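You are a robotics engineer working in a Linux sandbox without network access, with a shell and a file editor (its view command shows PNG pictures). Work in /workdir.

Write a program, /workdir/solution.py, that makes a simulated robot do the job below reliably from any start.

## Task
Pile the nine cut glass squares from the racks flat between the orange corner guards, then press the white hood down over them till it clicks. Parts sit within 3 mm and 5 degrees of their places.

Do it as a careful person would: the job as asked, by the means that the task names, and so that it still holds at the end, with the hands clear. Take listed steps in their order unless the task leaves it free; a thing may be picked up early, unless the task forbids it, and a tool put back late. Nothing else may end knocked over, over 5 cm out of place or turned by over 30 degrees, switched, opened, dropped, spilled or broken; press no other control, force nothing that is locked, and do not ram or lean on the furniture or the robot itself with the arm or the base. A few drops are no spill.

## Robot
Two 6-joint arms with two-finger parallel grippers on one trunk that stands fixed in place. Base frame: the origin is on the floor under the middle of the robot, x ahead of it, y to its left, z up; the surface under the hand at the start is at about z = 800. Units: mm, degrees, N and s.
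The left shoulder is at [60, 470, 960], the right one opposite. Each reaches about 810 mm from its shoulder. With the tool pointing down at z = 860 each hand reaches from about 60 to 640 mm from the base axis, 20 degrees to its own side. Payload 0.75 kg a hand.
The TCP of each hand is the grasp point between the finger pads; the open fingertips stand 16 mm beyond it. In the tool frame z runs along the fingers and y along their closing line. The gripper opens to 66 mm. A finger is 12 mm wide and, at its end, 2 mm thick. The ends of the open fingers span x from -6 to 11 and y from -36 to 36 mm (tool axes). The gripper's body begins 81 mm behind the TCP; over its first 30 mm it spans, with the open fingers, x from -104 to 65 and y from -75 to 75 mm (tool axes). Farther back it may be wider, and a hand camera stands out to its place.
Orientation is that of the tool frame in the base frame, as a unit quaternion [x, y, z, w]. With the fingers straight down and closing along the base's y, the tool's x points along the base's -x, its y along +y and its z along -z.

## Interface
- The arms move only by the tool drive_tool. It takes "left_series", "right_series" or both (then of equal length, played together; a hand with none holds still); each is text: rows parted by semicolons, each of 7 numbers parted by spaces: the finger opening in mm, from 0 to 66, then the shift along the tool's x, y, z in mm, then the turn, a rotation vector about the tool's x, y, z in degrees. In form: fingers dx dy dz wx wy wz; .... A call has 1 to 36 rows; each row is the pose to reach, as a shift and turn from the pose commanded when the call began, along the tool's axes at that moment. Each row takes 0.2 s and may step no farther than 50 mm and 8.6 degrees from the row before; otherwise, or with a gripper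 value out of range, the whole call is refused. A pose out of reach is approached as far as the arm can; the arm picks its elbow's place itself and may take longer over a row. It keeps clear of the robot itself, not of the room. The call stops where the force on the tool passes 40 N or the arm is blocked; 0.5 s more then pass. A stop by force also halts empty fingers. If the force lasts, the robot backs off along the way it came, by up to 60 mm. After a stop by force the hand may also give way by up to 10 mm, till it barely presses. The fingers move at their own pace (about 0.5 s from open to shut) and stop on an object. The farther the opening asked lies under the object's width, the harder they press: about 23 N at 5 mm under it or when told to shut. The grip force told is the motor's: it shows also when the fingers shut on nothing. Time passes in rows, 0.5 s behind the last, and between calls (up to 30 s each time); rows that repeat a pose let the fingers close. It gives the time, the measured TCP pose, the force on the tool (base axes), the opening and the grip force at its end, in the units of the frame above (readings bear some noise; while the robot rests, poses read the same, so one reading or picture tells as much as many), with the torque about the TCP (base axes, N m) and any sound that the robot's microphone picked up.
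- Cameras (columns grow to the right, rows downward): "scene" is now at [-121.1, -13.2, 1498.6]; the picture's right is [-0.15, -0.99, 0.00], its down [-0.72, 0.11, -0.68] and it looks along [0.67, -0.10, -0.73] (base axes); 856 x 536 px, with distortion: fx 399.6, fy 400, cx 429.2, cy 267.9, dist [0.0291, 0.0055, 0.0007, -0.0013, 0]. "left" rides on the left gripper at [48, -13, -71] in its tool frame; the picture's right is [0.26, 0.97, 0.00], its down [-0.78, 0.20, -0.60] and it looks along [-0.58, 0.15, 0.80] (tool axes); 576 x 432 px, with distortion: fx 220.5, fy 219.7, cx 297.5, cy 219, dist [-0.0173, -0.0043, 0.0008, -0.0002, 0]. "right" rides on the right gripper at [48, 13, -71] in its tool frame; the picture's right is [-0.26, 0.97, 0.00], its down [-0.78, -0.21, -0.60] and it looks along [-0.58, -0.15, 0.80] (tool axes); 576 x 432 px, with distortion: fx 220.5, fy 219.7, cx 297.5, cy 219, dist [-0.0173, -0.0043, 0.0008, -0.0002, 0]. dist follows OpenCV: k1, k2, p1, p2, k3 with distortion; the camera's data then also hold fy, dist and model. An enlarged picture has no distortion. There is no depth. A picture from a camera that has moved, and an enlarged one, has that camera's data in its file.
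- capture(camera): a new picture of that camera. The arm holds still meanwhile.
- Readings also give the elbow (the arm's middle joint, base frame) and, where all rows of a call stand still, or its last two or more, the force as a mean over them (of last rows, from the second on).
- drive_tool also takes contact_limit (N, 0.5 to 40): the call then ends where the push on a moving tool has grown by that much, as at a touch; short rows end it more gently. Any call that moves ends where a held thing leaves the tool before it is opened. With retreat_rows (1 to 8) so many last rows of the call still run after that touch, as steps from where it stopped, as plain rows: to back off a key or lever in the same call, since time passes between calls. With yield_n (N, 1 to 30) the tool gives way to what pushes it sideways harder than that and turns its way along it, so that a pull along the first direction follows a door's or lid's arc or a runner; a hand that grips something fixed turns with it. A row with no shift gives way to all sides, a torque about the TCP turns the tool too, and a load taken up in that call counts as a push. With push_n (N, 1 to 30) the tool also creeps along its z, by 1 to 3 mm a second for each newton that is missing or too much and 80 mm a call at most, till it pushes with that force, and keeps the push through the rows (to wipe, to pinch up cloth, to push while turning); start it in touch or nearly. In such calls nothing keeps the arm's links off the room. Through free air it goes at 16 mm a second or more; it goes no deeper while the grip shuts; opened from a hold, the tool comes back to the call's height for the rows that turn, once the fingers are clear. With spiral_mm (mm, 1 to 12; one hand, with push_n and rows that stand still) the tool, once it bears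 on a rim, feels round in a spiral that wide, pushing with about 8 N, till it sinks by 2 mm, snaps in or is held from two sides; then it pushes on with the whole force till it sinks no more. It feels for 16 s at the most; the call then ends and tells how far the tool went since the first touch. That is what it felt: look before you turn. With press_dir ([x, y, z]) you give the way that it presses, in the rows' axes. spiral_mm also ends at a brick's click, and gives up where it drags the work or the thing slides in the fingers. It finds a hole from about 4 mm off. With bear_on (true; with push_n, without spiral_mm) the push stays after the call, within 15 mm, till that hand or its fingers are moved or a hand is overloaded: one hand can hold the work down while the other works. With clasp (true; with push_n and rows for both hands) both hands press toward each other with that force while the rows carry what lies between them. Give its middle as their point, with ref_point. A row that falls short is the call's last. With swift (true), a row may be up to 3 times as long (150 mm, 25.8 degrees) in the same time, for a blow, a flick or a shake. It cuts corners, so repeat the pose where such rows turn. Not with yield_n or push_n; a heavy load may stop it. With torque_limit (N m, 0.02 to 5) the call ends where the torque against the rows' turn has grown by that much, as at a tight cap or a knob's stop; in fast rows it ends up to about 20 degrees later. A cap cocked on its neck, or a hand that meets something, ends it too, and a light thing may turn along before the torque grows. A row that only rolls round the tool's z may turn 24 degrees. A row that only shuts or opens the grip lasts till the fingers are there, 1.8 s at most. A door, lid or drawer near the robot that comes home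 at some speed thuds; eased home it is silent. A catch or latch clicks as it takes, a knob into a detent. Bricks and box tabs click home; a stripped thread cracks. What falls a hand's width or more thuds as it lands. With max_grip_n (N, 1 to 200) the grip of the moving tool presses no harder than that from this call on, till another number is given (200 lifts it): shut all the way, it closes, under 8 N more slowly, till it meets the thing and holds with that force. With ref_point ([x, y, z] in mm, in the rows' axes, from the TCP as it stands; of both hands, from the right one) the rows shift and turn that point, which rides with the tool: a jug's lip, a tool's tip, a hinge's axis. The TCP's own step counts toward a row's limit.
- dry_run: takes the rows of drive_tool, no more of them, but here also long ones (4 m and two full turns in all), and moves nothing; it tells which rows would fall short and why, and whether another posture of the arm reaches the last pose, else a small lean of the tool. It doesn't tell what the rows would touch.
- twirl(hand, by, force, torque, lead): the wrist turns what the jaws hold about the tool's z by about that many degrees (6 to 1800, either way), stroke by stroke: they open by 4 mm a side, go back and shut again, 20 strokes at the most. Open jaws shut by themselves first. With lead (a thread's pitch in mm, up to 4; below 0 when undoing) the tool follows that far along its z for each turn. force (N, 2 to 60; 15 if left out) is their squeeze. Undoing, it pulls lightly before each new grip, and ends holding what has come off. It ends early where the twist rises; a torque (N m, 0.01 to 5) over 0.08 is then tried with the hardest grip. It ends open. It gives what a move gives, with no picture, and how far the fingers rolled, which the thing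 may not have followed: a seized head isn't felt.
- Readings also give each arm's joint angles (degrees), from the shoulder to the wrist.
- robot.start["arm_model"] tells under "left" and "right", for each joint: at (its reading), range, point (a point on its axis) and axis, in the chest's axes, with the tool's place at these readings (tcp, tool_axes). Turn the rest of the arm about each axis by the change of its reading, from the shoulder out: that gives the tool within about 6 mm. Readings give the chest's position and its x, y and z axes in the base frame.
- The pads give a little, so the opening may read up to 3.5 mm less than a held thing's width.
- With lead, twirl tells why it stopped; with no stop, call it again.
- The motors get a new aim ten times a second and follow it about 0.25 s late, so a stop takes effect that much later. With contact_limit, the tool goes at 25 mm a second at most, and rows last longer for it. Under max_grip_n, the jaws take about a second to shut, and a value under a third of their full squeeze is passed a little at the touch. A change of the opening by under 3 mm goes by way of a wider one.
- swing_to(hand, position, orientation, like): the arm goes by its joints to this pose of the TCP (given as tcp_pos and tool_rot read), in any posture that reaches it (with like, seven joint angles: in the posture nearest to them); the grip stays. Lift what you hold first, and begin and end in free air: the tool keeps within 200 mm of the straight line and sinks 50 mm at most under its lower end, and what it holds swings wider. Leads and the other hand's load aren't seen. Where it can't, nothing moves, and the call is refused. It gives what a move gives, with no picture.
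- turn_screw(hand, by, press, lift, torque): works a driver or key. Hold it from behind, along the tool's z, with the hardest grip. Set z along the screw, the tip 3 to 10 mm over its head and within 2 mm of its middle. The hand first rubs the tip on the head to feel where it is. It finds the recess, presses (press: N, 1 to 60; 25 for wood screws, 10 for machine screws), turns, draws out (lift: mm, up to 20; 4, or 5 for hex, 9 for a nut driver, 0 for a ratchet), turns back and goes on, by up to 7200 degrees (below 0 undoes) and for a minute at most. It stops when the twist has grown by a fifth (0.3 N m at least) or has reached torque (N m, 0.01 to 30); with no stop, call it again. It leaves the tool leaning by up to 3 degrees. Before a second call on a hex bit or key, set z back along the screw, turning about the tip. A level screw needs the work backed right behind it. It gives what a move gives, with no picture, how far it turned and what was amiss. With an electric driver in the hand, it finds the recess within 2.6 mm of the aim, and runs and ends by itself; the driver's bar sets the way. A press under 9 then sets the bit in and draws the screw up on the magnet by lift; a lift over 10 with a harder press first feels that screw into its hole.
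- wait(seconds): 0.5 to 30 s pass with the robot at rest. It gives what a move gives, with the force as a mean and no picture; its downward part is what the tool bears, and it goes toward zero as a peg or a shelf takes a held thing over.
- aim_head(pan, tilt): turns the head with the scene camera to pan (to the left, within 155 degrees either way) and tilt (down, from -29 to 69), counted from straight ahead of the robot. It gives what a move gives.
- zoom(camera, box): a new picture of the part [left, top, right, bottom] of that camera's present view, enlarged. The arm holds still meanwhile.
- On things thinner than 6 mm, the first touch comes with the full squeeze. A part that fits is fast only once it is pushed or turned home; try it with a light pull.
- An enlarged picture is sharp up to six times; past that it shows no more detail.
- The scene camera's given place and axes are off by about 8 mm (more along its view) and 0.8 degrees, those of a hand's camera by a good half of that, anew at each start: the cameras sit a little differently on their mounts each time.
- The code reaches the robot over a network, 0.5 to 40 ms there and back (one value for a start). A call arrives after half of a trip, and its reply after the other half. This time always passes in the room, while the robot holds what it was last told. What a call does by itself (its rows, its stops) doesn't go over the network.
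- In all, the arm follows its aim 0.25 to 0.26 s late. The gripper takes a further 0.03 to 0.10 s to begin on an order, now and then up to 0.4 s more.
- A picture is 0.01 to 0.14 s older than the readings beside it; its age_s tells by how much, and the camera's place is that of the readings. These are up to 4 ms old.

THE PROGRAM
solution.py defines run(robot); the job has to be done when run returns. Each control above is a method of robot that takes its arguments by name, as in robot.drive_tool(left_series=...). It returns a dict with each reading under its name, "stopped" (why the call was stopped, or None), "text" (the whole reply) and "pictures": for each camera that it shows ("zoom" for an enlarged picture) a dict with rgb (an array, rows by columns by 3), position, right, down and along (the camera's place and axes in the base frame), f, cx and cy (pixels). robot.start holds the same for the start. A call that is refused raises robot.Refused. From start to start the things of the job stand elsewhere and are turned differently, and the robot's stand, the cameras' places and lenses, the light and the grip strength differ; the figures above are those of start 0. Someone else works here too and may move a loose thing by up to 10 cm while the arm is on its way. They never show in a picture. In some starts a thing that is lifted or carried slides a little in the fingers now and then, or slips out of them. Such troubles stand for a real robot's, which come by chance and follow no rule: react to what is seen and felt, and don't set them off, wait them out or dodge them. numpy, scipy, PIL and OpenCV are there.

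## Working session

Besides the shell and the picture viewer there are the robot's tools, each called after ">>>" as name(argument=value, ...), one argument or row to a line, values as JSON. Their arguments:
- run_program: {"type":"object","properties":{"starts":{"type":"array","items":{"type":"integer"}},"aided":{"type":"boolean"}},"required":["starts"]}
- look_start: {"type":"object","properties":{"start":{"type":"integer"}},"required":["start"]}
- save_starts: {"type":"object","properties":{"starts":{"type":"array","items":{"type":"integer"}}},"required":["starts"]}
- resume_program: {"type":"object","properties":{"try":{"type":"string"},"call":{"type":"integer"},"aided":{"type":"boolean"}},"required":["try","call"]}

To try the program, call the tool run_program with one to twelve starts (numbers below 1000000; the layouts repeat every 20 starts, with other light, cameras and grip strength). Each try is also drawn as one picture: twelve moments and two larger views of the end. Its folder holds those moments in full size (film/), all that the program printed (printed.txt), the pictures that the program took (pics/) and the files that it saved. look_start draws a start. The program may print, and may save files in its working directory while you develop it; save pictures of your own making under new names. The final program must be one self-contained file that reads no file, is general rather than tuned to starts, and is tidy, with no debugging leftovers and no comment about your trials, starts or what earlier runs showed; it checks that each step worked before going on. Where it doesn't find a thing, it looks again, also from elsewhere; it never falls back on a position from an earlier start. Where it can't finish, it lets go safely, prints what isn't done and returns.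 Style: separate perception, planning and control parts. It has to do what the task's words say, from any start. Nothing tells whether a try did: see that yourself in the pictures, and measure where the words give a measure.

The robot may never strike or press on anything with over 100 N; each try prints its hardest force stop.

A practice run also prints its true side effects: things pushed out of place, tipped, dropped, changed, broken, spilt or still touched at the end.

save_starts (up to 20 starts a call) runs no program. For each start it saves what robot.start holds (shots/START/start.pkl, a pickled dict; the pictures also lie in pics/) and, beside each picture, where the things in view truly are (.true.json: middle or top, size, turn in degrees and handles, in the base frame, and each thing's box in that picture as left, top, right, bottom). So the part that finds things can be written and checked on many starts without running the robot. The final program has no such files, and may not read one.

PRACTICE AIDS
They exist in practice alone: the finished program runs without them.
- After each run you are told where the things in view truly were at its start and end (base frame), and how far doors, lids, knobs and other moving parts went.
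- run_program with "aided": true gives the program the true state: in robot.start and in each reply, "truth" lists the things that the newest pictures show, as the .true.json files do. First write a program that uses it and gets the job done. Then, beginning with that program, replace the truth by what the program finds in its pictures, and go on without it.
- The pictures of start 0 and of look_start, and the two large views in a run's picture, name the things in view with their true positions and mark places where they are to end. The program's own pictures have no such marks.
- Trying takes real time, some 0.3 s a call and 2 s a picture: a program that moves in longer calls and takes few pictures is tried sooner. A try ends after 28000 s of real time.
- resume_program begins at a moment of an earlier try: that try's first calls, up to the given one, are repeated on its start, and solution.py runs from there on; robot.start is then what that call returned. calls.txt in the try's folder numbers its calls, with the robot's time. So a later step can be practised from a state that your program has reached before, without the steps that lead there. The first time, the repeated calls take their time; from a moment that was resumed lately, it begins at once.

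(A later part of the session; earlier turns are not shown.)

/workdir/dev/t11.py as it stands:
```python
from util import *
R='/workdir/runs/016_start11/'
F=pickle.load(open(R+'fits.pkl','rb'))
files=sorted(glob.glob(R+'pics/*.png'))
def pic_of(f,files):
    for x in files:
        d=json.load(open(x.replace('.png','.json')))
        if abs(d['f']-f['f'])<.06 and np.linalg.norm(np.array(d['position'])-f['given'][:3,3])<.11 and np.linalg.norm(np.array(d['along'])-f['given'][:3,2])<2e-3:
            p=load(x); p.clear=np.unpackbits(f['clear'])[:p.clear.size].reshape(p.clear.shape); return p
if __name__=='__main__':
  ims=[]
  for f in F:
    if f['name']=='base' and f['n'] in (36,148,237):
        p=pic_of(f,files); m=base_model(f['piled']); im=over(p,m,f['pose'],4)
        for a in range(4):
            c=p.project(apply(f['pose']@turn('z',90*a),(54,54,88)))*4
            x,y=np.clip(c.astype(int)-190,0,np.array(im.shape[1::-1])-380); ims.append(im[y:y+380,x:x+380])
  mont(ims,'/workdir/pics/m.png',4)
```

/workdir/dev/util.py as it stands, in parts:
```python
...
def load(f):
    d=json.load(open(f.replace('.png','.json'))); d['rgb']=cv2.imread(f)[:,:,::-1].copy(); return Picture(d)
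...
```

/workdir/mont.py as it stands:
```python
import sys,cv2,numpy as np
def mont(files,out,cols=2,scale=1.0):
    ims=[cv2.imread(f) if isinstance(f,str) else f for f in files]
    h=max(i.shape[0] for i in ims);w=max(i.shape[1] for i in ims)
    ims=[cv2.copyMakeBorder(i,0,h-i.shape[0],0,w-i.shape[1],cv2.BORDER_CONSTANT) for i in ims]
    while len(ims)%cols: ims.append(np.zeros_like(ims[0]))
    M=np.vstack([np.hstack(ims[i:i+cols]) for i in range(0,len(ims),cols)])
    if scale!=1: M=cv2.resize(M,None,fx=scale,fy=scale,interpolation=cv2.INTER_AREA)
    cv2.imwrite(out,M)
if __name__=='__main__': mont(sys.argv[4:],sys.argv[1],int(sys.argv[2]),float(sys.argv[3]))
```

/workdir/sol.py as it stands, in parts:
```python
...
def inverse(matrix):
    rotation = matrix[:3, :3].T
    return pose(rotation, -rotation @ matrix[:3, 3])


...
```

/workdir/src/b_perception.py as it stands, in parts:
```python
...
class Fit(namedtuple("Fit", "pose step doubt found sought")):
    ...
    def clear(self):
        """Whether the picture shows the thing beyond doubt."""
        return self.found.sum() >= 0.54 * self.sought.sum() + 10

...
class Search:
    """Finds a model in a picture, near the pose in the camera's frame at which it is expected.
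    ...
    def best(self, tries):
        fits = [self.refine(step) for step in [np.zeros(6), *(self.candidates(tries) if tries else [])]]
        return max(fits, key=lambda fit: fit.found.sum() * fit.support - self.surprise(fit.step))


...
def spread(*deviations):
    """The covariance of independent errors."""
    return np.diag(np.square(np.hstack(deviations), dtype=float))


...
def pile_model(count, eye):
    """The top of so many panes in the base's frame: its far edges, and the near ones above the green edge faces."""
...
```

```bash
cd /workdir && cat src/a_geometry.py; cat dev/wrap.py dev/util.py dev/plain.py dev/odd.py
```

```text
"""Pile nine glass squares between the corner guards and press the hood over them.

The file has four parts: shapes and dimensions, perception, planning, control.
Lengths are in mm and angles in degrees; a pose is a 4 x 4 matrix.
"""
import itertools
from collections import namedtuple

import cv2
import numpy as np
from scipy.spatial import ConvexHull
from scipy.spatial.transform import Rotation

# =============================================================================
# Shapes and dimensions
# =============================================================================

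UP = np.array([0.0, 0.0, 1.0])


def pose(rotation=None, position=(0, 0, 0)):
    matrix = np.eye(4)
    if rotation is not None:
        matrix[:3, :3] = rotation
    matrix[:3, 3] = position
    return matrix


def shift(x=0.0, y=0.0, z=0.0):
    return pose(position=(x, y, z))


def turn(axis, angle):
    """The pose (or poses) that turn by an angle about the axis 'x', 'y' or 'z'."""
    i, j = {"x": (1, 2), "y": (2, 0), "z": (0, 1)}[axis]
    c, s = np.cos(np.radians(angle)), np.sin(np.radians(angle))
    matrix = np.tile(np.eye(4), (*np.shape(angle), 1, 1))
    matrix[..., i, i], matrix[..., i, j], matrix[..., j, i], matrix[..., j, j] = c, -s, s, c
    return matrix


def inverse(matrix):
    rotation = matrix[:3, :3].T
    return pose(rotation, -rotation @ matrix[:3, 3])


def apply(matrix, points):
    return np.asarray(points, float) @ matrix[:3, :3].T + matrix[:3, 3]


def to_step(matrix):
    """A pose as six numbers: the shift and the rotation vector."""
    return np.r_[matrix[:3, 3], Rotation.from_matrix(matrix[:3, :3]).as_rotvec(degrees=True)]


def from_step(step):
    step = np.asarray(step, float)
    return pose(Rotation.from_rotvec(step[3:], degrees=True).as_matrix(), step[:3])


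def gap(a, b):
    """Distance and angle between two poses."""
    step = to_step(inverse(a) @ b)
    return np.linalg.norm(step[:3]), np.linalg.norm(step[3:])


def tool_reading(reply, hand):
    return pose(Rotation.from_quat(reply[hand + "_tool_rot"]).as_matrix(), reply[hand + "_tcp_pos"])


def unit(vectors):
    return vectors / (np.linalg.norm(vectors, axis=-1, keepdims=True) + 1e-12)


def line(start, end, count=12):
    """Poses on the straight way from one pose to another, without the first."""
    spin = Rotation.from_matrix(start[:3, :3].T @ end[:3, :3]).as_rotvec()
    return np.array([pose(start[:3, :3] @ Rotation.from_rotvec(share * spin).as_matrix(),
                          start[:3, 3] + share * (end[:3, 3] - start[:3, 3]))
                     for share in np.arange(1, count + 1) / count])


class Solid:
    """A convex body, given by its corners."""

    def __init__(self, corners):
        self.corners = np.asarray(corners, float)
        hull = ConvexHull(self.corners)
        self.planes = hull.equations
        edges = [(*np.delete(hull.simplices[face], k), face, other)
                 for face, others in enumerate(hull.neighbors) for k, other in enumerate(others)
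                 if face < other and self.planes[face, :3] @ self.planes[other, :3] < 0.999]
        self.edges = np.array(edges)

    def moved(self, placed):
        return Solid(apply(placed, self.corners))

    def seen_edges(self, eye, creases):
        """The end points of the outline as seen from the eye, with the creases within it if asked."""
        front = self.planes[:, :3] @ eye + self.planes[:, 3] > 0
        a, b = front[self.edges[:, 2]], front[self.edges[:, 3]]
        return self.corners[self.edges[(a | b) if creases else (a != b), :2]]

    def along_edges(self, spacing):
        """The corners, and points between them on every edge."""
        ends = self.corners[self.edges[:, :2]]
        return np.vstack([self.corners] + [np.linspace(a, b, int(np.linalg.norm(b - a) / spacing) + 2)[1:-1]
                                           for a, b in ends])

    def meets(self, eye, points, reach):
        """Whether the rays from the eye meet the body within reach times their way to the points."""
        rate = (points - eye) @ self.planes[:, :3].T
        cross = -(self.planes[:, :3] @ eye + self.planes[:, 3]) / np.where(rate == 0, 1e-9, rate)
        enter = np.where(rate < 0, cross, 0).max(axis=1)
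        leave = np.where(rate >= 0, cross, reach).min(axis=1)
        return enter < np.minimum(leave, reach)


def box(x, y, z):
    return Solid(list(itertools.product(x, y, z)))


def both(half):
    return -half, half


BOARD_Z = 809.0

# A pane's frame: origin in the middle of its upper edge face, x along that edge, z down the pane.
PANE_SIDE, PANE_THICK, PANE_COUNT = 109.0, 5.0, 9
ARRIS = 0.75                                        # the bevel round its green edge faces
LOWER_CORNERS = [(x, 0, PANE_SIDE) for x in both(PANE_SIDE / 2)]
FLAT = pose([[0, 0, 1], [1, 0, 0], [0, 1, 0]])      # a pane on its back, its upper edge toward -x

# The board's frame: origin in the middle of its top, x away from the robot, z up.
PANE_TOP, RACK_TOP = 117.0, 28.0
RACKS = {"left": [(x, 200.0) for x in (-90.0, -54.0, -18.0, 18.0, 54.0, 90.0)],
         "right": [(x, -200.0) for x in (-116.0, -80.0, -44.0)]}
ALL_SLOTS = RACKS["left"] + RACKS["right"]

# The base's frame: origin in the middle of its underside, z up.
PLINTH_HALF, PLINTH_TOP = 71.0, 32.0
GUARD_FOOT, GUARD_TOP = 42.5, 98.0
GUARD_INNER, GUARD_OUTER, GUARD_END = 56.0, 60.0, 41.3
PAD_TOP = 45.0

# The hood's frame: origin in the middle of its rim, z up.
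HOOD_HALF, HOOD_TOP, KNOB_TOP, KNOB_RADIUS = 63.5, 69.5, 91.5, 15.0
STRIPE = (22.0, 34.0)

# The tool's frame: origin at the TCP, z along the fingers, y along their closing line.
FINGER_TIP, FINGER_MIDDLE, WIDE_OPEN = 16.0, 2.0, 66.0
# Sections through a finger: z, the span in x, and the span outward from half the opening.
FINGER_WEDGE = ((FINGER_TIP, (-2.0, 7.9), (0.0, 1.4)), (-30.0, (-17.3, 17.3), (3.9, 20.6)))
FINGER_ROOT = ((-30.0, (-17.3, 19.0), (3.9, 21.0)), (-42.0, (-21.0, 27.0), (5.0, 25.0)),
               (-55.0, (-24.0, 29.0), (6.0, 27.0)), (-81.0, (-20.0, 22.0), (6.0, 28.0)))

GRIPPER_BODY = (((-22, 36), both(75), (-111, -81)), ((-104, -22), both(25), (-125, -81)),
                ((32, 65), both(30), (-100, -71)))


class Kinematics:
    """One arm's six joints: waist, shoulder, elbow, forearm roll, wrist pitch and wrist roll."""

    MOVING = [0, 1, 3, 4, 5, 6]

    def __init__(self, start, hand):
        model = start["arm_model"][hand]
        shoulder, elbow, wrist = np.array(model["point"], float)[[1, 3, 5]]
        self.root = pose(np.transpose(start["chest axes"]), start["chest position"]) @ shift(*shoulder)
        self.sense = model["axis"][0][2]
        self.upper, self.fore = np.linalg.norm(elbow - shoulder), np.linalg.norm(wrist - elbow)
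        self.hand = np.linalg.norm(model["tcp"] - wrist)
        self.crook = np.degrees(np.arccos((elbow - shoulder)[2] / self.upper)) - model["at"][1]
        self.limits = np.array(model["range"], float)[self.MOVING]

    def links(self, joints):
        """The poses of the forearm (at the wrist) and of the tool."""
        q = np.moveaxis(np.asarray(joints, float), -1, 0)
        forearm = (self.root @ turn("z", self.sense * q[0]) @ turn("y", q[1] + self.crook) @ shift(z=self.upper)
                   @ turn("y", q[2] - self.crook) @ shift(z=self.fore) @ turn("z", self.sense * q[3]))
        return forearm, forearm @ turn("y", q[4]) @ turn("z", self.sense * q[5]) @ shift(z=self.hand)

    def tool(self, joints):
        return self.links(joints)[1]

    def solve(self, tools):
        """The joints for these poses, with the elbow up and the wrist unflipped; NaN beyond reach."""
        local = inverse(self.root) @ np.asarray(tools) @ shift(z=-self.hand)
        x, y, z = np.moveaxis(local[..., :3, 3], -1, 0)
        far = np.sqrt(x * x + y * y + z * z)
        with np.errstate(invalid="ignore"):
            lift = np.degrees(np.arccos((self.upper ** 2 + far ** 2 - self.fore ** 2) / (2 * self.upper * far)))
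            bend = np.degrees(np.arccos((far ** 2 - self.upper ** 2 - self.fore ** 2) / (2 * self.upper * self.fore)))
        waist, lean = np.degrees(np.arctan2(y, x)), np.degrees(np.arctan2(np.hypot(x, y), z)) - lift
        wrist = turn("y", -lean - bend) @ turn("z", -waist) @ local
        roll, pitch, spin = np.degrees([np.arctan2(wrist[..., 1, 2], wrist[..., 0, 2]),
                                        np.arccos(np.clip(wrist[..., 2, 2], -1, 1)),
                                        np.arctan2(wrist[..., 2, 1], -wrist[..., 2, 0])])
        return np.stack([self.sense * waist, lean - self.crook, bend + self.crook,
                         self.sense * roll, pitch, self.sense * spin], axis=-1)

    def slack(self, joints):
        """How far these postures keep from the joints' limits, full stretch and a straight wrist."""
        joints = np.asarray(joints)
        to_limits = np.minimum(joints - self.limits[:, 0], self.limits[:, 1] - joints).min(axis=-1)
        slack = np.minimum(to_limits, np.minimum(0.5 * (joints[..., 2] - self.crook - 10), joints[..., 4] - 12))
        return np.nan_to_num(slack, nan=-99.0)
import sys,time,pickle,traceback,functools,io; sys.path.insert(0,'/workdir'); sys.path.insert(0,'/workdir/dev')
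import sol
from sol import *
from util import over,heading
LOG=open('log.txt','w'); N=[0]; FITS=[]
def log(*a): print(*a,file=LOG,flush=True)
def v(x,d=1): return '['+' '.join('%.*f'%(d,a) for a in x)+']'
def wrapped(owner,name,after,before=None):
    f=getattr(owner,name)
    @functools.wraps(f)
    def g(*a,**k):
        c=before(*a,**k) if before else None
        r=f(*a,**k); after(r,c,*a,**k); return r
    setattr(owner,name,g)
class Spy:
    def __init__(s,r): s._r=r; s.start=r.start; s.Refused=r.Refused; s.n=0; s.truth=r.start.get('truth'); s.time=0
    def __getattr__(s,name):
        f=getattr(s._r,name)
        def g(**k):
            s.n+=1; N[0]=s.n; r=f(**k); s.time=r.get('time',s.time)
            if r.get('truth') and r.get('pictures'): s.truth=r['truth']
            if r.get('stopped'): log(s.n,name,'STOP',r['stopped'])
            for key in r:
                if 'hear' in key: log(s.n,name,key,r[key])
            return r
        return g
def kind(m): return {'finger':m.parts[0].cue==ANY and len(m.parts)==2,'hood':m.parts[0].cue!=GREEN and m.parts[0].solid.corners[:,0].max()>62,'base':m.parts[0].cue==ORANGE,'pane':m.parts[-1].cue==ANY,'pile':len(m.opaque)==8,'rack':True}
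def after_best(fit,t,S,*a):
    if sys._getframe(3).f_code.co_name=='scan': return
    name=[k for k,x in kind(S.model).items() if x][0]
    log(N[0],name,v(fit.step),'sup %.2f/%d'%(fit.support,fit.sought.sum()),'z2 %.0f'%S.surprise(fit.step),'prior',v(np.sqrt(np.diag(S.doubt))),'%.1fs'%(time.time()-t))
    cv2.imwrite('o%03d_%s.jpg'%(N[0],name),over(S.picture,S.model,fit.pose))
    FITS.append(dict(n=N[0],name=name,given=S.picture.pose,f=S.picture.focal[0],pose=fit.pose,expected=S.placed(np.zeros(6)),doubt=S.doubt,clear=np.packbits(S.picture.clear),piled=JOB[0].room.piled,support=fit.support))
wrapped(Search,'best',after_best,lambda *a,**k:time.time())
wrapped(Job,'choose_pane',lambda r,t,*a,**k:log(N[0],'PICK',JOB[0].room.piled,r[0],tuple(r[1]),'%.1fs'%(time.time()-t)),lambda *a,**k:time.time())
wrapped(sol,'plan_lay',lambda r,t,*a,**k:log(N[0],'LAY',r))
wrapped(sol,'plan_hood',lambda r,t,*a,**k:log(N[0],'COVER',r))
def said(*a): log(N[0],'SAID',*a); print(N[0],*a)
sol.print=said
def after_load(r,old,job,*a,**k):
    arm=job.arm; log(N[0],'held change',v(to_step(inverse(old)@arm.load.held)),'in base',v(apply(inverse(job.room.base@turn('z',getattr(job.cover or job.lay,'side',0)))@arm.pose@arm.load.held,[(-54.5,0,109),(54.5,0,109)] if not job.cover else [(0,0,0)]).ravel()))
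def true_error(r,old,job,*a,**k):
    arm=job.arm; T=job.robot.truth or []; hood=job.room.hood_is=='carried'
    mid=apply(arm.pose@arm.load.held,(0,0,46) if hood else (0,0,54.5))
    b=[t for t in T if 'base' in t['name']]; c=[t for t in T if ('hood' if hood else 'cut glass') in t['name']]
    if b and c:
        c=min(c,key=lambda t:np.linalg.norm(t['centre']-mid)); side=turn('z',getattr(job.cover or job.lay,'side',0))
        yaw=b[0]['yaw']+90*round((heading(job.room.base)-b[0]['yaw'])/90)
        B=shift(*b[0]['centre'][:2],809)@turn('z',yaw)@side
        log(N[0],'TRUE-believed',v(apply(inverse(B),c['centre'])-apply(inverse(job.room.base@side),mid)),'base at',b[0]['centre'],b[0]['yaw'],'depth %.0f'%(0 if hood else grip_depth(arm.load.held)))
wrapped(Job,'check_load',true_error)
wrapped(Job,'reseat_pane',lambda *a:0,lambda *a:said('reseating'))
wrapped(Job,'take_stock',lambda r,c,job:log(N[0],'stock',job.room.piled,job.room.slots))
wrapped(Job,'check_load',after_load,lambda job,*a,**k:job.arm.load.held)
wrapped(Arm,'settle',lambda r,n,arm,goal,points,tol,*a,**k:log(N[0],'settle',N[0]-n,'moves, miss %.1f'%r),lambda *a,**k:N[0])
wrapped(Arm,'through',lambda r,n,arm,tools,speed,free=True:free or log(N[0],'contact move, off',v(arm.pose[:3,3]-tools[-1][:3,3]),'%.1f deg'%gap(arm.pose,tools[-1])[1],'op',arm.opening,arm.reply[arm.hand+'_finger_force']))
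wrapped(Arm,'grip',lambda r,n,arm,o:log(N[0],'grip',o,arm.opening))
MOVES=[]
def after_push(r,c,arm,rows,free):
    MOVES.append(dict(n=N[0],hand=arm.hand,start=c[0],lags=c[1],goal=rows[-1],end=arm.joints,offsets=arm.offsets.copy(),free=free,load=JOB[0].room.hood_is if arm.load else None,rows=rows,force=arm.reply[arm.hand+'_contact_force']))
wrapped(Arm,'push_through',after_push,lambda arm,*a:(arm.joints,arm.lags.copy()))
JOB=[None]; _init=Job.__init__
def init(s,robot): JOB[0]=s; s.robot=robot; _init(s,robot)
Job.__init__=init
class Saver(pickle.Pickler):
    def persistent_id(s,o):
        if isinstance(o,Spy): return 'robot'
        if isinstance(o,type) and o.__name__=='Refused': return 'refused'
        if isinstance(o,np.ndarray) and o.size>1e5: return 'big'
def snapshot(job,*a):
    with open('state_%03d_%s.pkl'%(N[0],job.step.__name__),'wb') as f: Saver(f).dump(job)
for name in ('take_pane','lay_pane','check_pile','take_hood','set_hood','press_hood','check_hood'): wrapped(Job,name,lambda *a,**k:None,snapshot)
def restore(robot,run,n):
    import glob
    u=pickle.Unpickler(open(glob.glob('/workdir/runs/%s/state_%03d_*'%(run,n))[0],'rb')); u.persistent_load=lambda k:robot if k=='robot' else getattr(robot,'Refused',None) if k=='refused' else None
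    JOB[0]=u.load(); robot.n=N[0]=n; return JOB[0]
def go(robot,fn=None):
    try: (fn or sol.run)(Spy(robot))
    except Exception as e: log(traceback.format_exc()[-900:]); print('crashed',repr(e))
    for k in JOB[0].belief.groups: log(k,v(JOB[0].belief[k]))
    pickle.dump(FITS,open('fits.pkl','wb')); pickle.dump(MOVES,open('moves.pkl','wb'))
import sys,json,pickle,glob,time,os
sys.path.insert(0,'/workdir')
import sol
from sol import *
def heading(m): return np.degrees(np.arctan2(m[1,0],m[0,0]))
from mont import mont
np.set_printoptions(precision=2,suppress=True,linewidth=170)
def load(f):
    d=json.load(open(f.replace('.png','.json'))); d['rgb']=cv2.imread(f)[:,:,::-1].copy(); return Picture(d)
def start(s): return pickle.load(open(f'/workdir/shots/{s}/start.pkl','rb'))
def layout(s):
    T={}
    for c in ['scene','left','right']:
        for t in json.load(open(f'/workdir/shots/{s%20}/pics/000_{c}.true.json'))['things']: T[(t['name'],tuple(t['centre']))]=t
    return list(T.values())
def tpose(s,name):
    t=[t for t in layout(s) if name in t['name']][0]
    return shift(*t['centre'][:2],809)@turn('z',t['yaw'])
def draw(S,fit,scale=1,im=None):
    e=model_edges(S.model,S.picture,S.placed(fit.step),4); at,n=edge_pixels(e,S.picture,S.placed(fit.step)); k=S.picture.lookup(S.picture.clear,at)>0; S.last=None
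    if k.sum():
        off,st=measure_edges(S.picture,at[k],n[k],e.cue[k],2.5); S.last=e,at[k],n[k],off,(st>S.FAINT)&(abs(off)<1.8),None
    if im is None:
        im=S.picture.rgb[:,:,::-1].astype(np.uint8).copy(); im[S.picture.clear==0]=(im[S.picture.clear==0]*.6+np.array([60,0,0])).astype(np.uint8)
        im=cv2.resize(im,None,fx=scale,fy=scale,interpolation=cv2.INTER_CUBIC)
    if S.last:
        e,at,n,off,ag,w=S.last
        for p,a in zip(at,ag): cv2.circle(im,tuple(np.rint(((p+.5)*scale-.5)*8).astype(int)),8,(0,255,0) if a else (255,0,255),-1,cv2.LINE_AA,3)
    return im
MOUNT={h:pose(Rotation.from_matrix(np.array([[g*.2588,.9659,0],[-.78,g*.205,-.6],[-.58,g*.15,.8]]).T).as_matrix(),[48,-g*13,-71]) for h,g in(('left',1),('right',-1))}
MOUNT={'left':from_step([48.1,-12.8,-71,-31.2,-23.97,72.42]),'right':from_step([48.1,12.8,-71,-25.7,-33.36,100.79])}
_m={}
def mount(s,h):
    if (s,h) not in _m:
        f=Search(Picture(start(s)['pictures'][h]),finger_model(66),inverse(MOUNT[h]),spread(4,3,5,.4,.4,.4)).best(4); _m[s,h]=inverse(f.pose)
    return _m[s,h]
def tune(items,names,steps,rounds=3):
    # items: list of (Search, fit, model factory)
    def cost():
        c=0
        for it in items:
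            S,f,mk=it; S.model=mk(); g=S.refine(f.step,(3,2.5)); e,at,n,off,ag,w=S.last
            c+=np.mean(np.minimum(off**2,1.5**2))
        return c/len(items)
    def get(n): return eval('sol.'+n)
    def put(n,v):
        if '[' in n:
            b=n.split('[')[0]; L=list(getattr(sol,b)); L[int(n[-2])]=v; setattr(sol,b,tuple(L))
        else: setattr(sol,n,v)
    for r in range(rounds):
        for n,st in zip(names,steps):
            v=get(n); xs=np.array([-2,-1,0,1,2])*st; cs=[]
            for x in xs: put(n,v+x); cs.append(cost())
            a,b,c=np.polyfit(xs,cs,2); put(n,v+(np.clip(-b/2/a,xs[0],xs[-1]) if a>0 else xs[np.argmin(cs)]))
        for it in items: it[0].model=it[2](); it[1]=it[0].refine(it[1].step)
        print({n:round(float(get(n)),2) for n in names},round(cost(),3),np.array([it[1].support for it in items]))
def troom(s):
    b=tpose(s,'board')@turn('z',90); P=np.array([t['centre'][:2] for t in layout(s) if t['name']=='cut glass square'])
    L=apply(inverse(b),np.c_[P,np.zeros(len(P))])[:,:2]; S=np.array(RACKS['left']+RACKS['right'])
    d=np.mean([l-S[np.argmin(np.linalg.norm(S-l,axis=1))] for l in L],axis=0)
    B=Belief(); B.put('level',[809],spread(1))
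    for n,p in(('board',b@shift(*d)),('base',tpose(s,'base')),('hood',tpose(s,'hood'))): B.put(n,(p[0,3],p[1,3],0,0,0,heading(p)),adrift(1,1))
    return Room(B)
def over(p,model,placed,scale=1,im=None):
    S=Search(p,model,placed,spread([1e-3]*6)); return draw(S,Fit(0,np.zeros(6),0,0,0),scale,im)
def hand(f,s,h,op,cover=True):
    p=load(f); M=mount(s,h); tool=p.pose@inverse(MOUNT[h]); p.pose=tool@M
    if cover:
        for side in(-1,1): p.cover(finger_bodies(side,op),inverse(M))
    return p,tool
import sys; sys.path.insert(0,'/workdir/dev')
from wrap import *
def run(robot): go(robot)
"""Only what is unusual in each run, plus extreme values."""
import sys,re,glob,numpy as np
for f in sorted(sum((glob.glob('/workdir/runs/%s*/log.txt'%a) for a in sys.argv[1:]),[])):
    out=[]; piles=[]; T=[]; misses=[]; up=[]; tilts=[]
    num=lambda s:[float(x) for x in re.search(r'\[([^\]]*)\]',s).group(1).split()]
    for l in open(f):
        w=l.split()
        if len(w)<2 or not w[0].isdigit(): continue
        if w[1]=='pile': piles.append((num(l)[2],float(re.search(r'sup (\S+)/',l).group(1)),np.hypot(*num(l)[3:5])))
        elif w[1]=='LAY': tilts+=re.findall(r'tilt=(\d+)',l)
        elif w[1]=='TRUE-believed': T.append(num(l))
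        elif w[1]=='settle': misses.append(float(w[-1]))
        elif w[1]=='contact':
            o=num(l); op=float(w[-2])
            if op<7 and o[2]>4.4: out.append('%s:up%.0f'%(w[0],o[2]))
        elif w[1]=='held':
            o=num(l)
            if max(map(abs,o[:3]))>3.5 or max(map(abs,o[3:]))>2.5: out.append('%s:H%s'%(w[0],str([round(x) for x in o]).replace(' ','')))
        elif w[1] in('base','hood','rack','finger'):
            s=re.search(r'sup (\S+)/(\d+)',l)
            if float(s.group(1))<0.66 and int(s.group(2))>0: out.append('%s:%s?%s/%s'%(w[0],w[1],s.group(1),s.group(2)))
        elif (w[1]=='SAID' and 'Done' not in l) or 'STOP' in l or 'heard' in l and 'snap' not in l: out.append('<%s>'%l.strip()[:70].replace('SAID ',''))
    p=np.array(piles).reshape(-1,3)
    print(f.split('/')[-2],'pile z %.1f..%.1f sup>=%.2f tilt<=%.1f'%(p[:,0].min(),p[:,0].max(),p[:,1].min(),p[:,2].max()) if len(p) else '','err',np.abs(T).max(axis=0) if T else '','miss %.1f'%max(misses,default=0),'tilt',min(tilts,default=0),' '.join(out))
```

```bash
cd /workdir && ls runs | tr '\n' ' '; grep -n "pile\|SAID" runs/037_start201/log.txt | head -60; df -h /workdir | tail -1; nproc; ls dev
```

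```text
002_start1 003_start1 004_start1 005_start1 006_start1 007_start1 008_start4 009_start4 010_start4 011_start1 011_start4 012_start1 012_start4 013_start1 014_start11 015_start11 015_start6 016_start11 017_start14 018_start2 018_start8 019_start18 019_start2 019_start5 019_start9 020_start2 021_start18 021_start2 021_start9 022_start20 022_start21 022_start23 022_start24 022_start25 022_start27 022_start30 022_start32 022_start33 022_start35 022_start36 022_start39 023_start23 024_start27 025_start27 026_start27 026_start39 026_start42 026_start43 026_start46 026_start48 026_start49 026_start50 026_start51 026_start54 026_start57 026_start58 029_start49 030_start46 031_start46 031_start49 031_start54 032_start49 032_start54 033_start49 033_start58 034_start42 034_start49 034_start58 035_start100 035_start103 035_start107 035_start110 035_start112 035_start113 035_start115 035_start116 035_start117 035_start119 036_start201 036_start202 036_start204 036_start205 036_start206 036_start208 036_start209 036_start211 036_start214 036_start218 036_start229 036_start238 037_start201 037_start205 54:47 pile [0.7 -0.8 0.5 -0.1 -0.2 0.0] sup 0.83/143 z2 2 prior [0.8 0.8 3.0 2.5 2.5 0.7] 0.6s
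93:77 pile [0.5 -0.6 0.5 -0.1 -0.2 0.2] sup 0.82/148 z2 1 prior [0.8 0.8 3.0 2.5 2.5 0.7] 0.7s
132:106 pile [-0.1 0.2 1.4 0.4 -0.2 0.2] sup 0.98/153 z2 0 prior [0.8 0.8 3.0 2.5 2.5 0.7] 0.5s
179:144 pile [0.2 -0.4 -0.1 0.1 -0.4 0.4] sup 0.83/156 z2 1 prior [0.8 0.8 3.0 2.5 2.5 0.7] 0.6s
217:173 pile [0.3 -0.7 -0.9 0.4 -0.5 0.2] sup 0.86/157 z2 1 prior [0.8 0.8 3.0 2.5 2.5 0.7] 0.5s
254:201 pile [0.2 -0.4 0.9 0.4 -0.3 0.2] sup 0.96/159 z2 1 prior [0.8 0.8 3.0 2.5 2.5 0.7] 0.3s
291:232 pile [-0.1 -0.6 -0.9 2.0 -0.5 1.0] sup 0.80/163 z2 3 prior [0.8 0.8 3.0 2.5 2.5 0.7] 0.4s
293:234 pile [-0.1 -0.6 -0.9 2.0 -0.6 1.0] sup 0.81/162 z2 3 prior [0.8 0.8 3.0 2.5 2.5 0.7] 2.7s
294:234 SAID reseating
301:247 pile [-0.1 -0.5 -1.0 2.0 -0.5 0.9] sup 0.82/163 z2 3 prior [0.8 0.8 3.0 2.5 2.5 0.7] 0.3s
302:247 SAID Setback: the last pane does not lie flat.
309:254 pile [-0.1 -0.5 -1.0 2.0 -0.5 0.8] sup 0.82/162 z2 3 prior [0.8 0.8 3.0 2.5 2.5 0.7] 0.3s
311:255 pile [-0.1 -0.5 -1.0 2.1 -0.5 0.8] sup 0.81/162 z2 3 prior [0.8 0.8 3.0 2.5 2.5 0.7] 0.6s
312:255 SAID reseating
319:270 pile [-0.0 -0.7 -0.9 2.1 -0.5 0.9] sup 0.82/162 z2 3 prior [0.8 0.8 3.0 2.5 2.5 0.7] 0.7s
320:270 SAID Setback: the last pane does not lie flat.
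327:277 pile [-0.3 0.3 -0.5 0.6 -0.5 0.2] sup 0.90/162 z2 0 prior [0.8 0.8 3.0 2.5 2.5 0.7] 0.6s
382:315 pile [-0.6 0.7 -0.1 0.6 -0.4 0.2] sup 0.94/165 z2 2 prior [0.8 0.8 3.0 2.5 2.5 0.7] 0.6s
420:345 pile [-0.3 0.3 0.3 0.5 -0.4 0.0] sup 0.87/180 z2 0 prior [0.8 0.8 3.0 2.5 2.5 0.7] 0.5s
451:374 SAID Done: the panes lie flat between the guards and the hood has clicked home.
/dev/vda        252G  4.3G   77G   6% /
2
__pycache__
brief.py
data.py
ed.py
exp.json
exp_aside.py
exp_pinch.py
exp_slip.py
exp_trace.py
faults.py
faults2.py
final_036.py
lib0.py
odd.py
plain.py
refit.py
show.sh
t1.py
t10.py
t11.py
t12.py
t13.py
t14.py
t15.py
t16.py
t17.py
t18.py
t19.py
t2.py
t20.py
t21.py
t22.py
t23.py
t24.py
t25.py
t26.py
t27.py
t28.py
t29.py
t3.py
t30.py
t33.py
t34.py
t35.py
t4.py
t5.py
t6.py
t7.py
t8.py
t9.py
util.py
wrap.py
```

```bash
cd /workdir && for d in runs/03[1-7]*; do [ -f $d/log.txt ] && awk -v d=$d '$2=="pile"' $d/log.txt | python3 -c "
import sys,re
for l in sys.stdin:
    n=[float(x) for x in re.search(r'\[([^\]]*)\]',l).group(1).split()]; s=float(re.search(r'sup (\S+)/',l).group(1))
    if s<0.78 or n[2]<-1.2 or n[2]>2.4 or (n[3]**2+n[4]**2)**.5>1.1: print('$d',l.strip()[:70])
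"; done
```

```text
runs/032_start49 77 pile [-0.2 -0.2 -2.1 -0.3 1.6 -0.3] sup 0.60/117 z2 1 prior [0.8 0.
runs/032_start49 78 pile [-0.2 -0.2 -2.0 -0.3 1.6 -0.3] sup 0.62/117 z2 1 prior [0.8 0.
runs/032_start49 86 pile [-0.2 -0.3 -2.2 -0.3 1.3 -0.3] sup 0.61/117 z2 1 prior [0.8 0.
runs/032_start49 87 pile [-0.2 -0.3 -2.2 -0.3 1.3 -0.3] sup 0.62/117 z2 1 prior [0.8 0.
runs/032_start49 95 pile [-0.2 -0.3 -2.2 -0.3 1.3 -0.3] sup 0.61/117 z2 1 prior [0.8 0.
runs/032_start49 96 pile [-0.2 -0.2 -2.0 -0.3 1.5 -0.3] sup 0.62/117 z2 1 prior [0.8 0.
runs/032_start49 104 pile [-0.2 -0.2 -2.0 -0.3 1.5 -0.3] sup 0.62/117 z2 1 prior [0.8 0
runs/032_start49 105 pile [-0.2 -0.3 -2.2 -0.4 1.2 -0.3] sup 0.61/117 z2 1 prior [0.8 0
runs/032_start49 113 pile [-0.2 -0.2 -2.0 -0.3 1.4 -0.3] sup 0.62/117 z2 1 prior [0.8 0
runs/032_start49 114 pile [-0.2 -0.2 -1.9 -0.3 1.4 -0.3] sup 0.62/117 z2 1 prior [0.8 0
runs/034_start42 484 pile [-0.1 -0.5 -4.1 -0.3 -0.4 0.2] sup 0.98/121 z2 2 prior [0.8 0
runs/034_start49 192 pile [-0.1 0.4 -4.1 0.3 -0.4 0.1] sup 0.97/121 z2 2 prior [0.8 0.8
runs/034_start49 307 pile [-0.3 -1.0 1.1 -0.3 -1.6 -0.1] sup 0.94/62 z2 2 prior [0.8 0.
runs/034_start58 193 pile [-0.2 -0.0 -3.8 0.0 -0.5 0.0] sup 0.98/111 z2 2 prior [0.8 0.
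runs/035_start100 268 pile [-0.2 0.5 -1.1 0.1 -1.2 0.1] sup 0.98/149 z2 1 prior [0.8 0.8
runs/035_start117 47 pile [-0.9 -1.0 0.7 -0.6 0.7 -0.2] sup 0.77/146 z2 3 prior [0.8 0.8
runs/035_start117 76 pile [-0.8 -1.0 0.7 -0.4 0.6 -0.2] sup 0.76/147 z2 3 prior [0.8 0.8
runs/037_start201 232 pile [-0.1 -0.6 -0.9 2.0 -0.5 1.0] sup 0.80/163 z2 3 prior [0.8 0.
runs/037_start201 234 pile [-0.1 -0.6 -0.9 2.0 -0.6 1.0] sup 0.81/162 z2 3 prior [0.8 0.
runs/037_start201 247 pile [-0.1 -0.5 -1.0 2.0 -0.5 0.9] sup 0.82/163 z2 3 prior [0.8 0.
runs/037_start201 254 pile [-0.1 -0.5 -1.0 2.0 -0.5 0.8] sup 0.82/162 z2 3 prior [0.8 0.
runs/037_start201 255 pile [-0.1 -0.5 -1.0 2.1 -0.5 0.8] sup 0.81/162 z2 3 prior [0.8 0.
runs/037_start201 270 pile [-0.0 -0.7 -0.9 2.1 -0.5 0.9] sup 0.82/162 z2 3 prior [0.8 0.
```

```bash
cd /workdir && sed -n 228,236p runs/037_start201/calls.txt | cut -c1-150; ls runs/037_start201/pics | sed -n 1,400p | tr '\n' ' ' | cut -c1-800; cat dev/refit.py; cat runs/037_start201/pics/271_zoom.json
```

```text
228 462.3 s drive_tool
229 465.4 s drive_tool
230 467.5 s drive_tool
231 471.8 s drive_tool
232 471.9 s zoom
233 477.5 s drive_tool
234 477.5 s zoom
235 487.8 s drive_tool
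236 487.8 s capture
000_left.json 000_left.png 000_right.json 000_right.png 000_scene.json 000_scene.png 003_left.json 003_left.png 006_left.json 006_left.png 010_right.json 010_right.png 012_right.json 012_right.png 015_scene.json 015_scene.png 016_zoom.json 016_zoom.png 017_zoom.json 017_zoom.png 018_zoom.json 018_zoom.png 022_left.json 022_left.png 025_left.json 025_left.png 030_left.json 030_left.png 032_left.json 032_left.png 036_left.json 036_left.png 037_zoom.json 037_zoom.png 041_left.json 041_left.png 049_left.json 049_left.png 061_zoom.json 061_zoom.png 062_zoom.json 062_zoom.png 066_left.json 066_left.png 071_left.json 071_left.png 073_left.json 073_left.png 077_left.json 077_left.png 078_zoom.json 078_zoom.png 082_left.json 082_left.png 089_left.json 089_left.png 098_zoom.json 098_zoom.png 099_zoo
from t11 import *
R='/workdir/runs/%s/'%sys.argv[1]; F=pickle.load(open(R+'fits.pkl','rb')); files=sorted(glob.glob(R+'pics/*.png')); ims=[]
for f in F:
    if f['name']=='base' and (len(sys.argv)<3 or str(f['n']) in sys.argv[2:]):
        p=pic_of(f,files); S=Search(p,base_model(f['piled']),f['pose'],spread(5,5,5,2,2,2)); g=S.best(3)
        print(f['n'],'f %.0f'%f['f'],'sup %.2f -> %.2f/%d'%(f['support'],g.support,g.sought.sum()),g.step.round(1),np.sqrt(np.diag(g.doubt)).round(1)); ims.append(draw(S,g)[:432,:576])
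mont(ims[:6],'/workdir/pics/m.png',3,.9)
{"position": [-120.2, 0.2, 1498.6], "right": [0.0018, -1.0, 0.0], "down": [-0.7314, -0.0013, -0.682], "along": [0.682, 0.0012, -0.7314], "f": 1739.7, "cx": 668.4, "cy": 245.4, "age_s": 0.044}
```

```bash
cd /workdir && cat dev/t11.py; grep -n "def pic_of" -A12 dev/*.py | head -30
```

```text
from util import *
R='/workdir/runs/016_start11/'
F=pickle.load(open(R+'fits.pkl','rb'))
files=sorted(glob.glob(R+'pics/*.png'))
def pic_of(f,files):
    for x in files:
        d=json.load(open(x.replace('.png','.json')))
        if abs(d['f']-f['f'])<.06 and np.linalg.norm(np.array(d['position'])-f['given'][:3,3])<.11 and np.linalg.norm(np.array(d['along'])-f['given'][:3,2])<2e-3:
            p=load(x); p.clear=np.unpackbits(f['clear'])[:p.clear.size].reshape(p.clear.shape); return p
if __name__=='__main__':
  ims=[]
  for f in F:
    if f['name']=='base' and f['n'] in (36,148,237):
        p=pic_of(f,files); m=base_model(f['piled']); im=over(p,m,f['pose'],4)
        for a in range(4):
            c=p.project(apply(f['pose']@turn('z',90*a),(54,54,88)))*4
            x,y=np.clip(c.astype(int)-190,0,np.array(im.shape[1::-1])-380); ims.append(im[y:y+380,x:x+380])
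  mont(ims,'/workdir/pics/m.png',4)
dev/t11.py:5:def pic_of(f,files):
dev/t11.py-6-    for x in files:
dev/t11.py-7-        d=json.load(open(x.replace('.png','.json')))
dev/t11.py-8-        if abs(d['f']-f['f'])<.06 and np.linalg.norm(np.array(d['position'])-f['given'][:3,3])<.11 and np.linalg.norm(np.array(d['along'])-f['given'][:3,2])<2e-3:
dev/t11.py-9-            p=load(x); p.clear=np.unpackbits(f['clear'])[:p.clear.size].reshape(p.clear.shape); return p
dev/t11.py-10-if __name__=='__main__':
dev/t11.py-11-  ims=[]
dev/t11.py-12-  for f in F:
dev/t11.py-13-    if f['name']=='base' and f['n'] in (36,148,237):
dev/t11.py-14-        p=pic_of(f,files); m=base_model(f['piled']); im=over(p,m,f['pose'],4)
dev/t11.py-15-        for a in range(4):
dev/t11.py-16-            c=p.project(apply(f['pose']@turn('z',90*a),(54,54,88)))*4
dev/t11.py-17-            x,y=np.clip(c.astype(int)-190,0,np.array(im.shape[1::-1])-380); ims.append(im[y:y+380,x:x+380])
```

```bash
cd /workdir && cat > dev/t36.py <<'E'
from util import *
def picmap(R):
    calls=[l.split() for l in open(R+'calls.txt')]
    shots=[(int(c[0]),c[3]) for c in calls if len(c)>3 and c[3] in('capture','zoom')]
    files=[f for f in sorted(glob.glob(R+'pics/*.png')) if '/000_' not in f]
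    return shots,files
def piles(pattern='03[1-9]*'):
    for R in sorted(glob.glob('/workdir/runs/%s/'%pattern)):
        if not os.path.exists(R+'fits.pkl'): continue
        shots,files=picmap(R)
        if len(shots)!=len(files): print(R,len(shots),len(files)); continue
        M=dict(zip([s[0] for s in shots],files))
        for f in pickle.load(open(R+'fits.pkl','rb')):
            if f['name']=='pile' and f['n'] in M:
                p=load(M[f['n']])
                if abs(p.focal[0]-f['f'])>.1: print('mismatch',R,f['n']); continue
                p.clear=np.unpackbits(f['clear'])[:p.clear.size].reshape(p.clear.shape)
                yield R.split('/')[-2],f,p
if __name__=='__main__':
    n=0
    for r,f,p in piles(): n+=1
    print(n)
E
cd dev && OMP_NUM_THREADS=1 python3 t36.py
```

```text
208
```

```bash
cd /workdir/dev && cat > t37.py <<'E'
from t36 import *
out=[]
for r,f,p in piles():
    eye=inverse(f['expected'])[:3,3]
    row=[]
    for count in (f['piled'],):
        if count==0: count=1
        m=pile_model(count,eye)
        for tilt,tries in((2.5,3),(1.0,3),(0.4,3),(2.5,8)):
            g=Search(p,m,f['expected'],spread(.8,.8,3,tilt,tilt,.7)).best(tries)
            row+=[g.step[2],np.hypot(*g.step[3:5]),g.support,g.found.min()]
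    out.append((r,f['n'],f['piled'],row))
pickle.dump(out,open('/tmp/piles.pkl','wb'))
E
OMP_NUM_THREADS=1 timeout 570 python3 t37.py; python3 - <<'E'
import pickle,numpy as np
np.set_printoptions(precision=2,suppress=True,linewidth=170)
O=pickle.load(open('/tmp/piles.pkl','rb'))
A=np.array([o[3] for o in O]).reshape(-1,4,4)
for o,a in zip(O,A):
    if (a[:,2]<0.78).any() or (a[:,1]>1.1).any() or (abs(a[:,0]-.5)>1.9).any(): print(o[:3],' | '.join(str(x[:3]) for x in a))
E
```

```text
('032_start49', 77, 1) [-2.08  1.64  0.6 ] | [-2.95  0.55  0.59] | [-3.26  0.13  0.6 ] | [-2.08  1.64  0.6 ]
('032_start49', 78, 1) [-2.03  1.62  0.62] | [-2.9   0.55  0.59] | [-3.2   0.13  0.6 ] | [-2.09  1.56  0.61]
('032_start49', 86, 1) [-2.19  1.34  0.61] | [-2.84  0.52  0.59] | [-3.12  0.13  0.6 ] | [-2.19  1.34  0.61]
('032_start49', 87, 1) [-2.16  1.35  0.62] | [-2.8   0.52  0.6 ] | [-3.08  0.12  0.6 ] | [-2.12  1.4   0.62]
('032_start49', 95, 1) [-2.17  1.29  0.61] | [-2.81  0.49  0.61] | [-3.06  0.12  0.61] | [-2.17  1.29  0.61]
('032_start49', 96, 1) [-1.97  1.51  0.62] | [-2.77  0.52  0.61] | [-3.04  0.13  0.61] | [-1.97  1.51  0.62]
('032_start49', 104, 1) [-1.96  1.5   0.62] | [-2.76  0.51  0.61] | [-3.03  0.13  0.62] | [-1.96  1.49  0.62]
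('032_start49', 105, 1) [-2.15  1.24  0.61] | [-2.76  0.49  0.61] | [-3.    0.12  0.61] | [-2.15  1.25  0.61]
('032_start49', 113, 1) [-1.96  1.46  0.62] | [-2.74  0.5   0.6 ] | [-2.99  0.13  0.61] | [-1.96  1.46  0.62]
('032_start49', 114, 1) [-1.93  1.47  0.62] | [-2.71  0.5   0.59] | [-2.97  0.12  0.6 ] | [-1.93  1.48  0.62]
('034_start49', 307, 6) [1.13 1.61 0.94] | [0.3  0.58 0.94] | [-0.04  0.13  0.9 ] | [1.13 1.61 0.94]
('035_start100', 47, 1) [1.4  0.83 0.78] | [1.44 0.73 0.78] | [1.52 0.44 0.78] | [1.4  0.83 0.78]
('035_start100', 268, 8) [-1.13  1.2   0.98] | [-1.08  1.15  0.98] | [-0.85  0.89  0.95] | [-1.13  1.2   0.98]
('035_start117', 47, 1) [0.69 0.9  0.77] | [0.64 0.66 0.76] | [0.73 0.35 0.78] | [0.69 0.9  0.77]
('035_start117', 76, 2) [0.68 0.74 0.76] | [0.63 0.53 0.77] | [0.68 0.27 0.76] | [0.68 0.74 0.76]
('037_start201', 232, 7) [-0.94  2.05  0.8 ] | [-0.61  0.91  0.8 ] | [-0.3   0.41  0.89] | [-0.94  2.05  0.8 ]
('037_start201', 234, 7) [-0.95  2.08  0.81] | [-0.54  0.67  0.91] | [-0.34  0.41  0.88] | [-0.94  2.07  0.81]
('037_start201', 247, 7) [-1.02  2.11  0.82] | [-0.86  1.66  0.77] | [-0.34  0.43  0.89] | [-1.01  2.11  0.82]
('037_start201', 254, 7) [-1.    2.1   0.82] | [-0.83  1.59  0.75] | [-0.36  0.39  0.88] | [-1.    2.09  0.82]
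('037_start201', 255, 7) [-1.02  2.12  0.81] | [-0.85  1.6   0.76] | [-0.37  0.4   0.89] | [-1.02  2.12  0.82]
('037_start201', 270, 7) [-0.86  2.13  0.82] | [-0.64  1.47  0.73] | [-0.23  0.4   0.88] | [-0.86  2.14  0.82]
```

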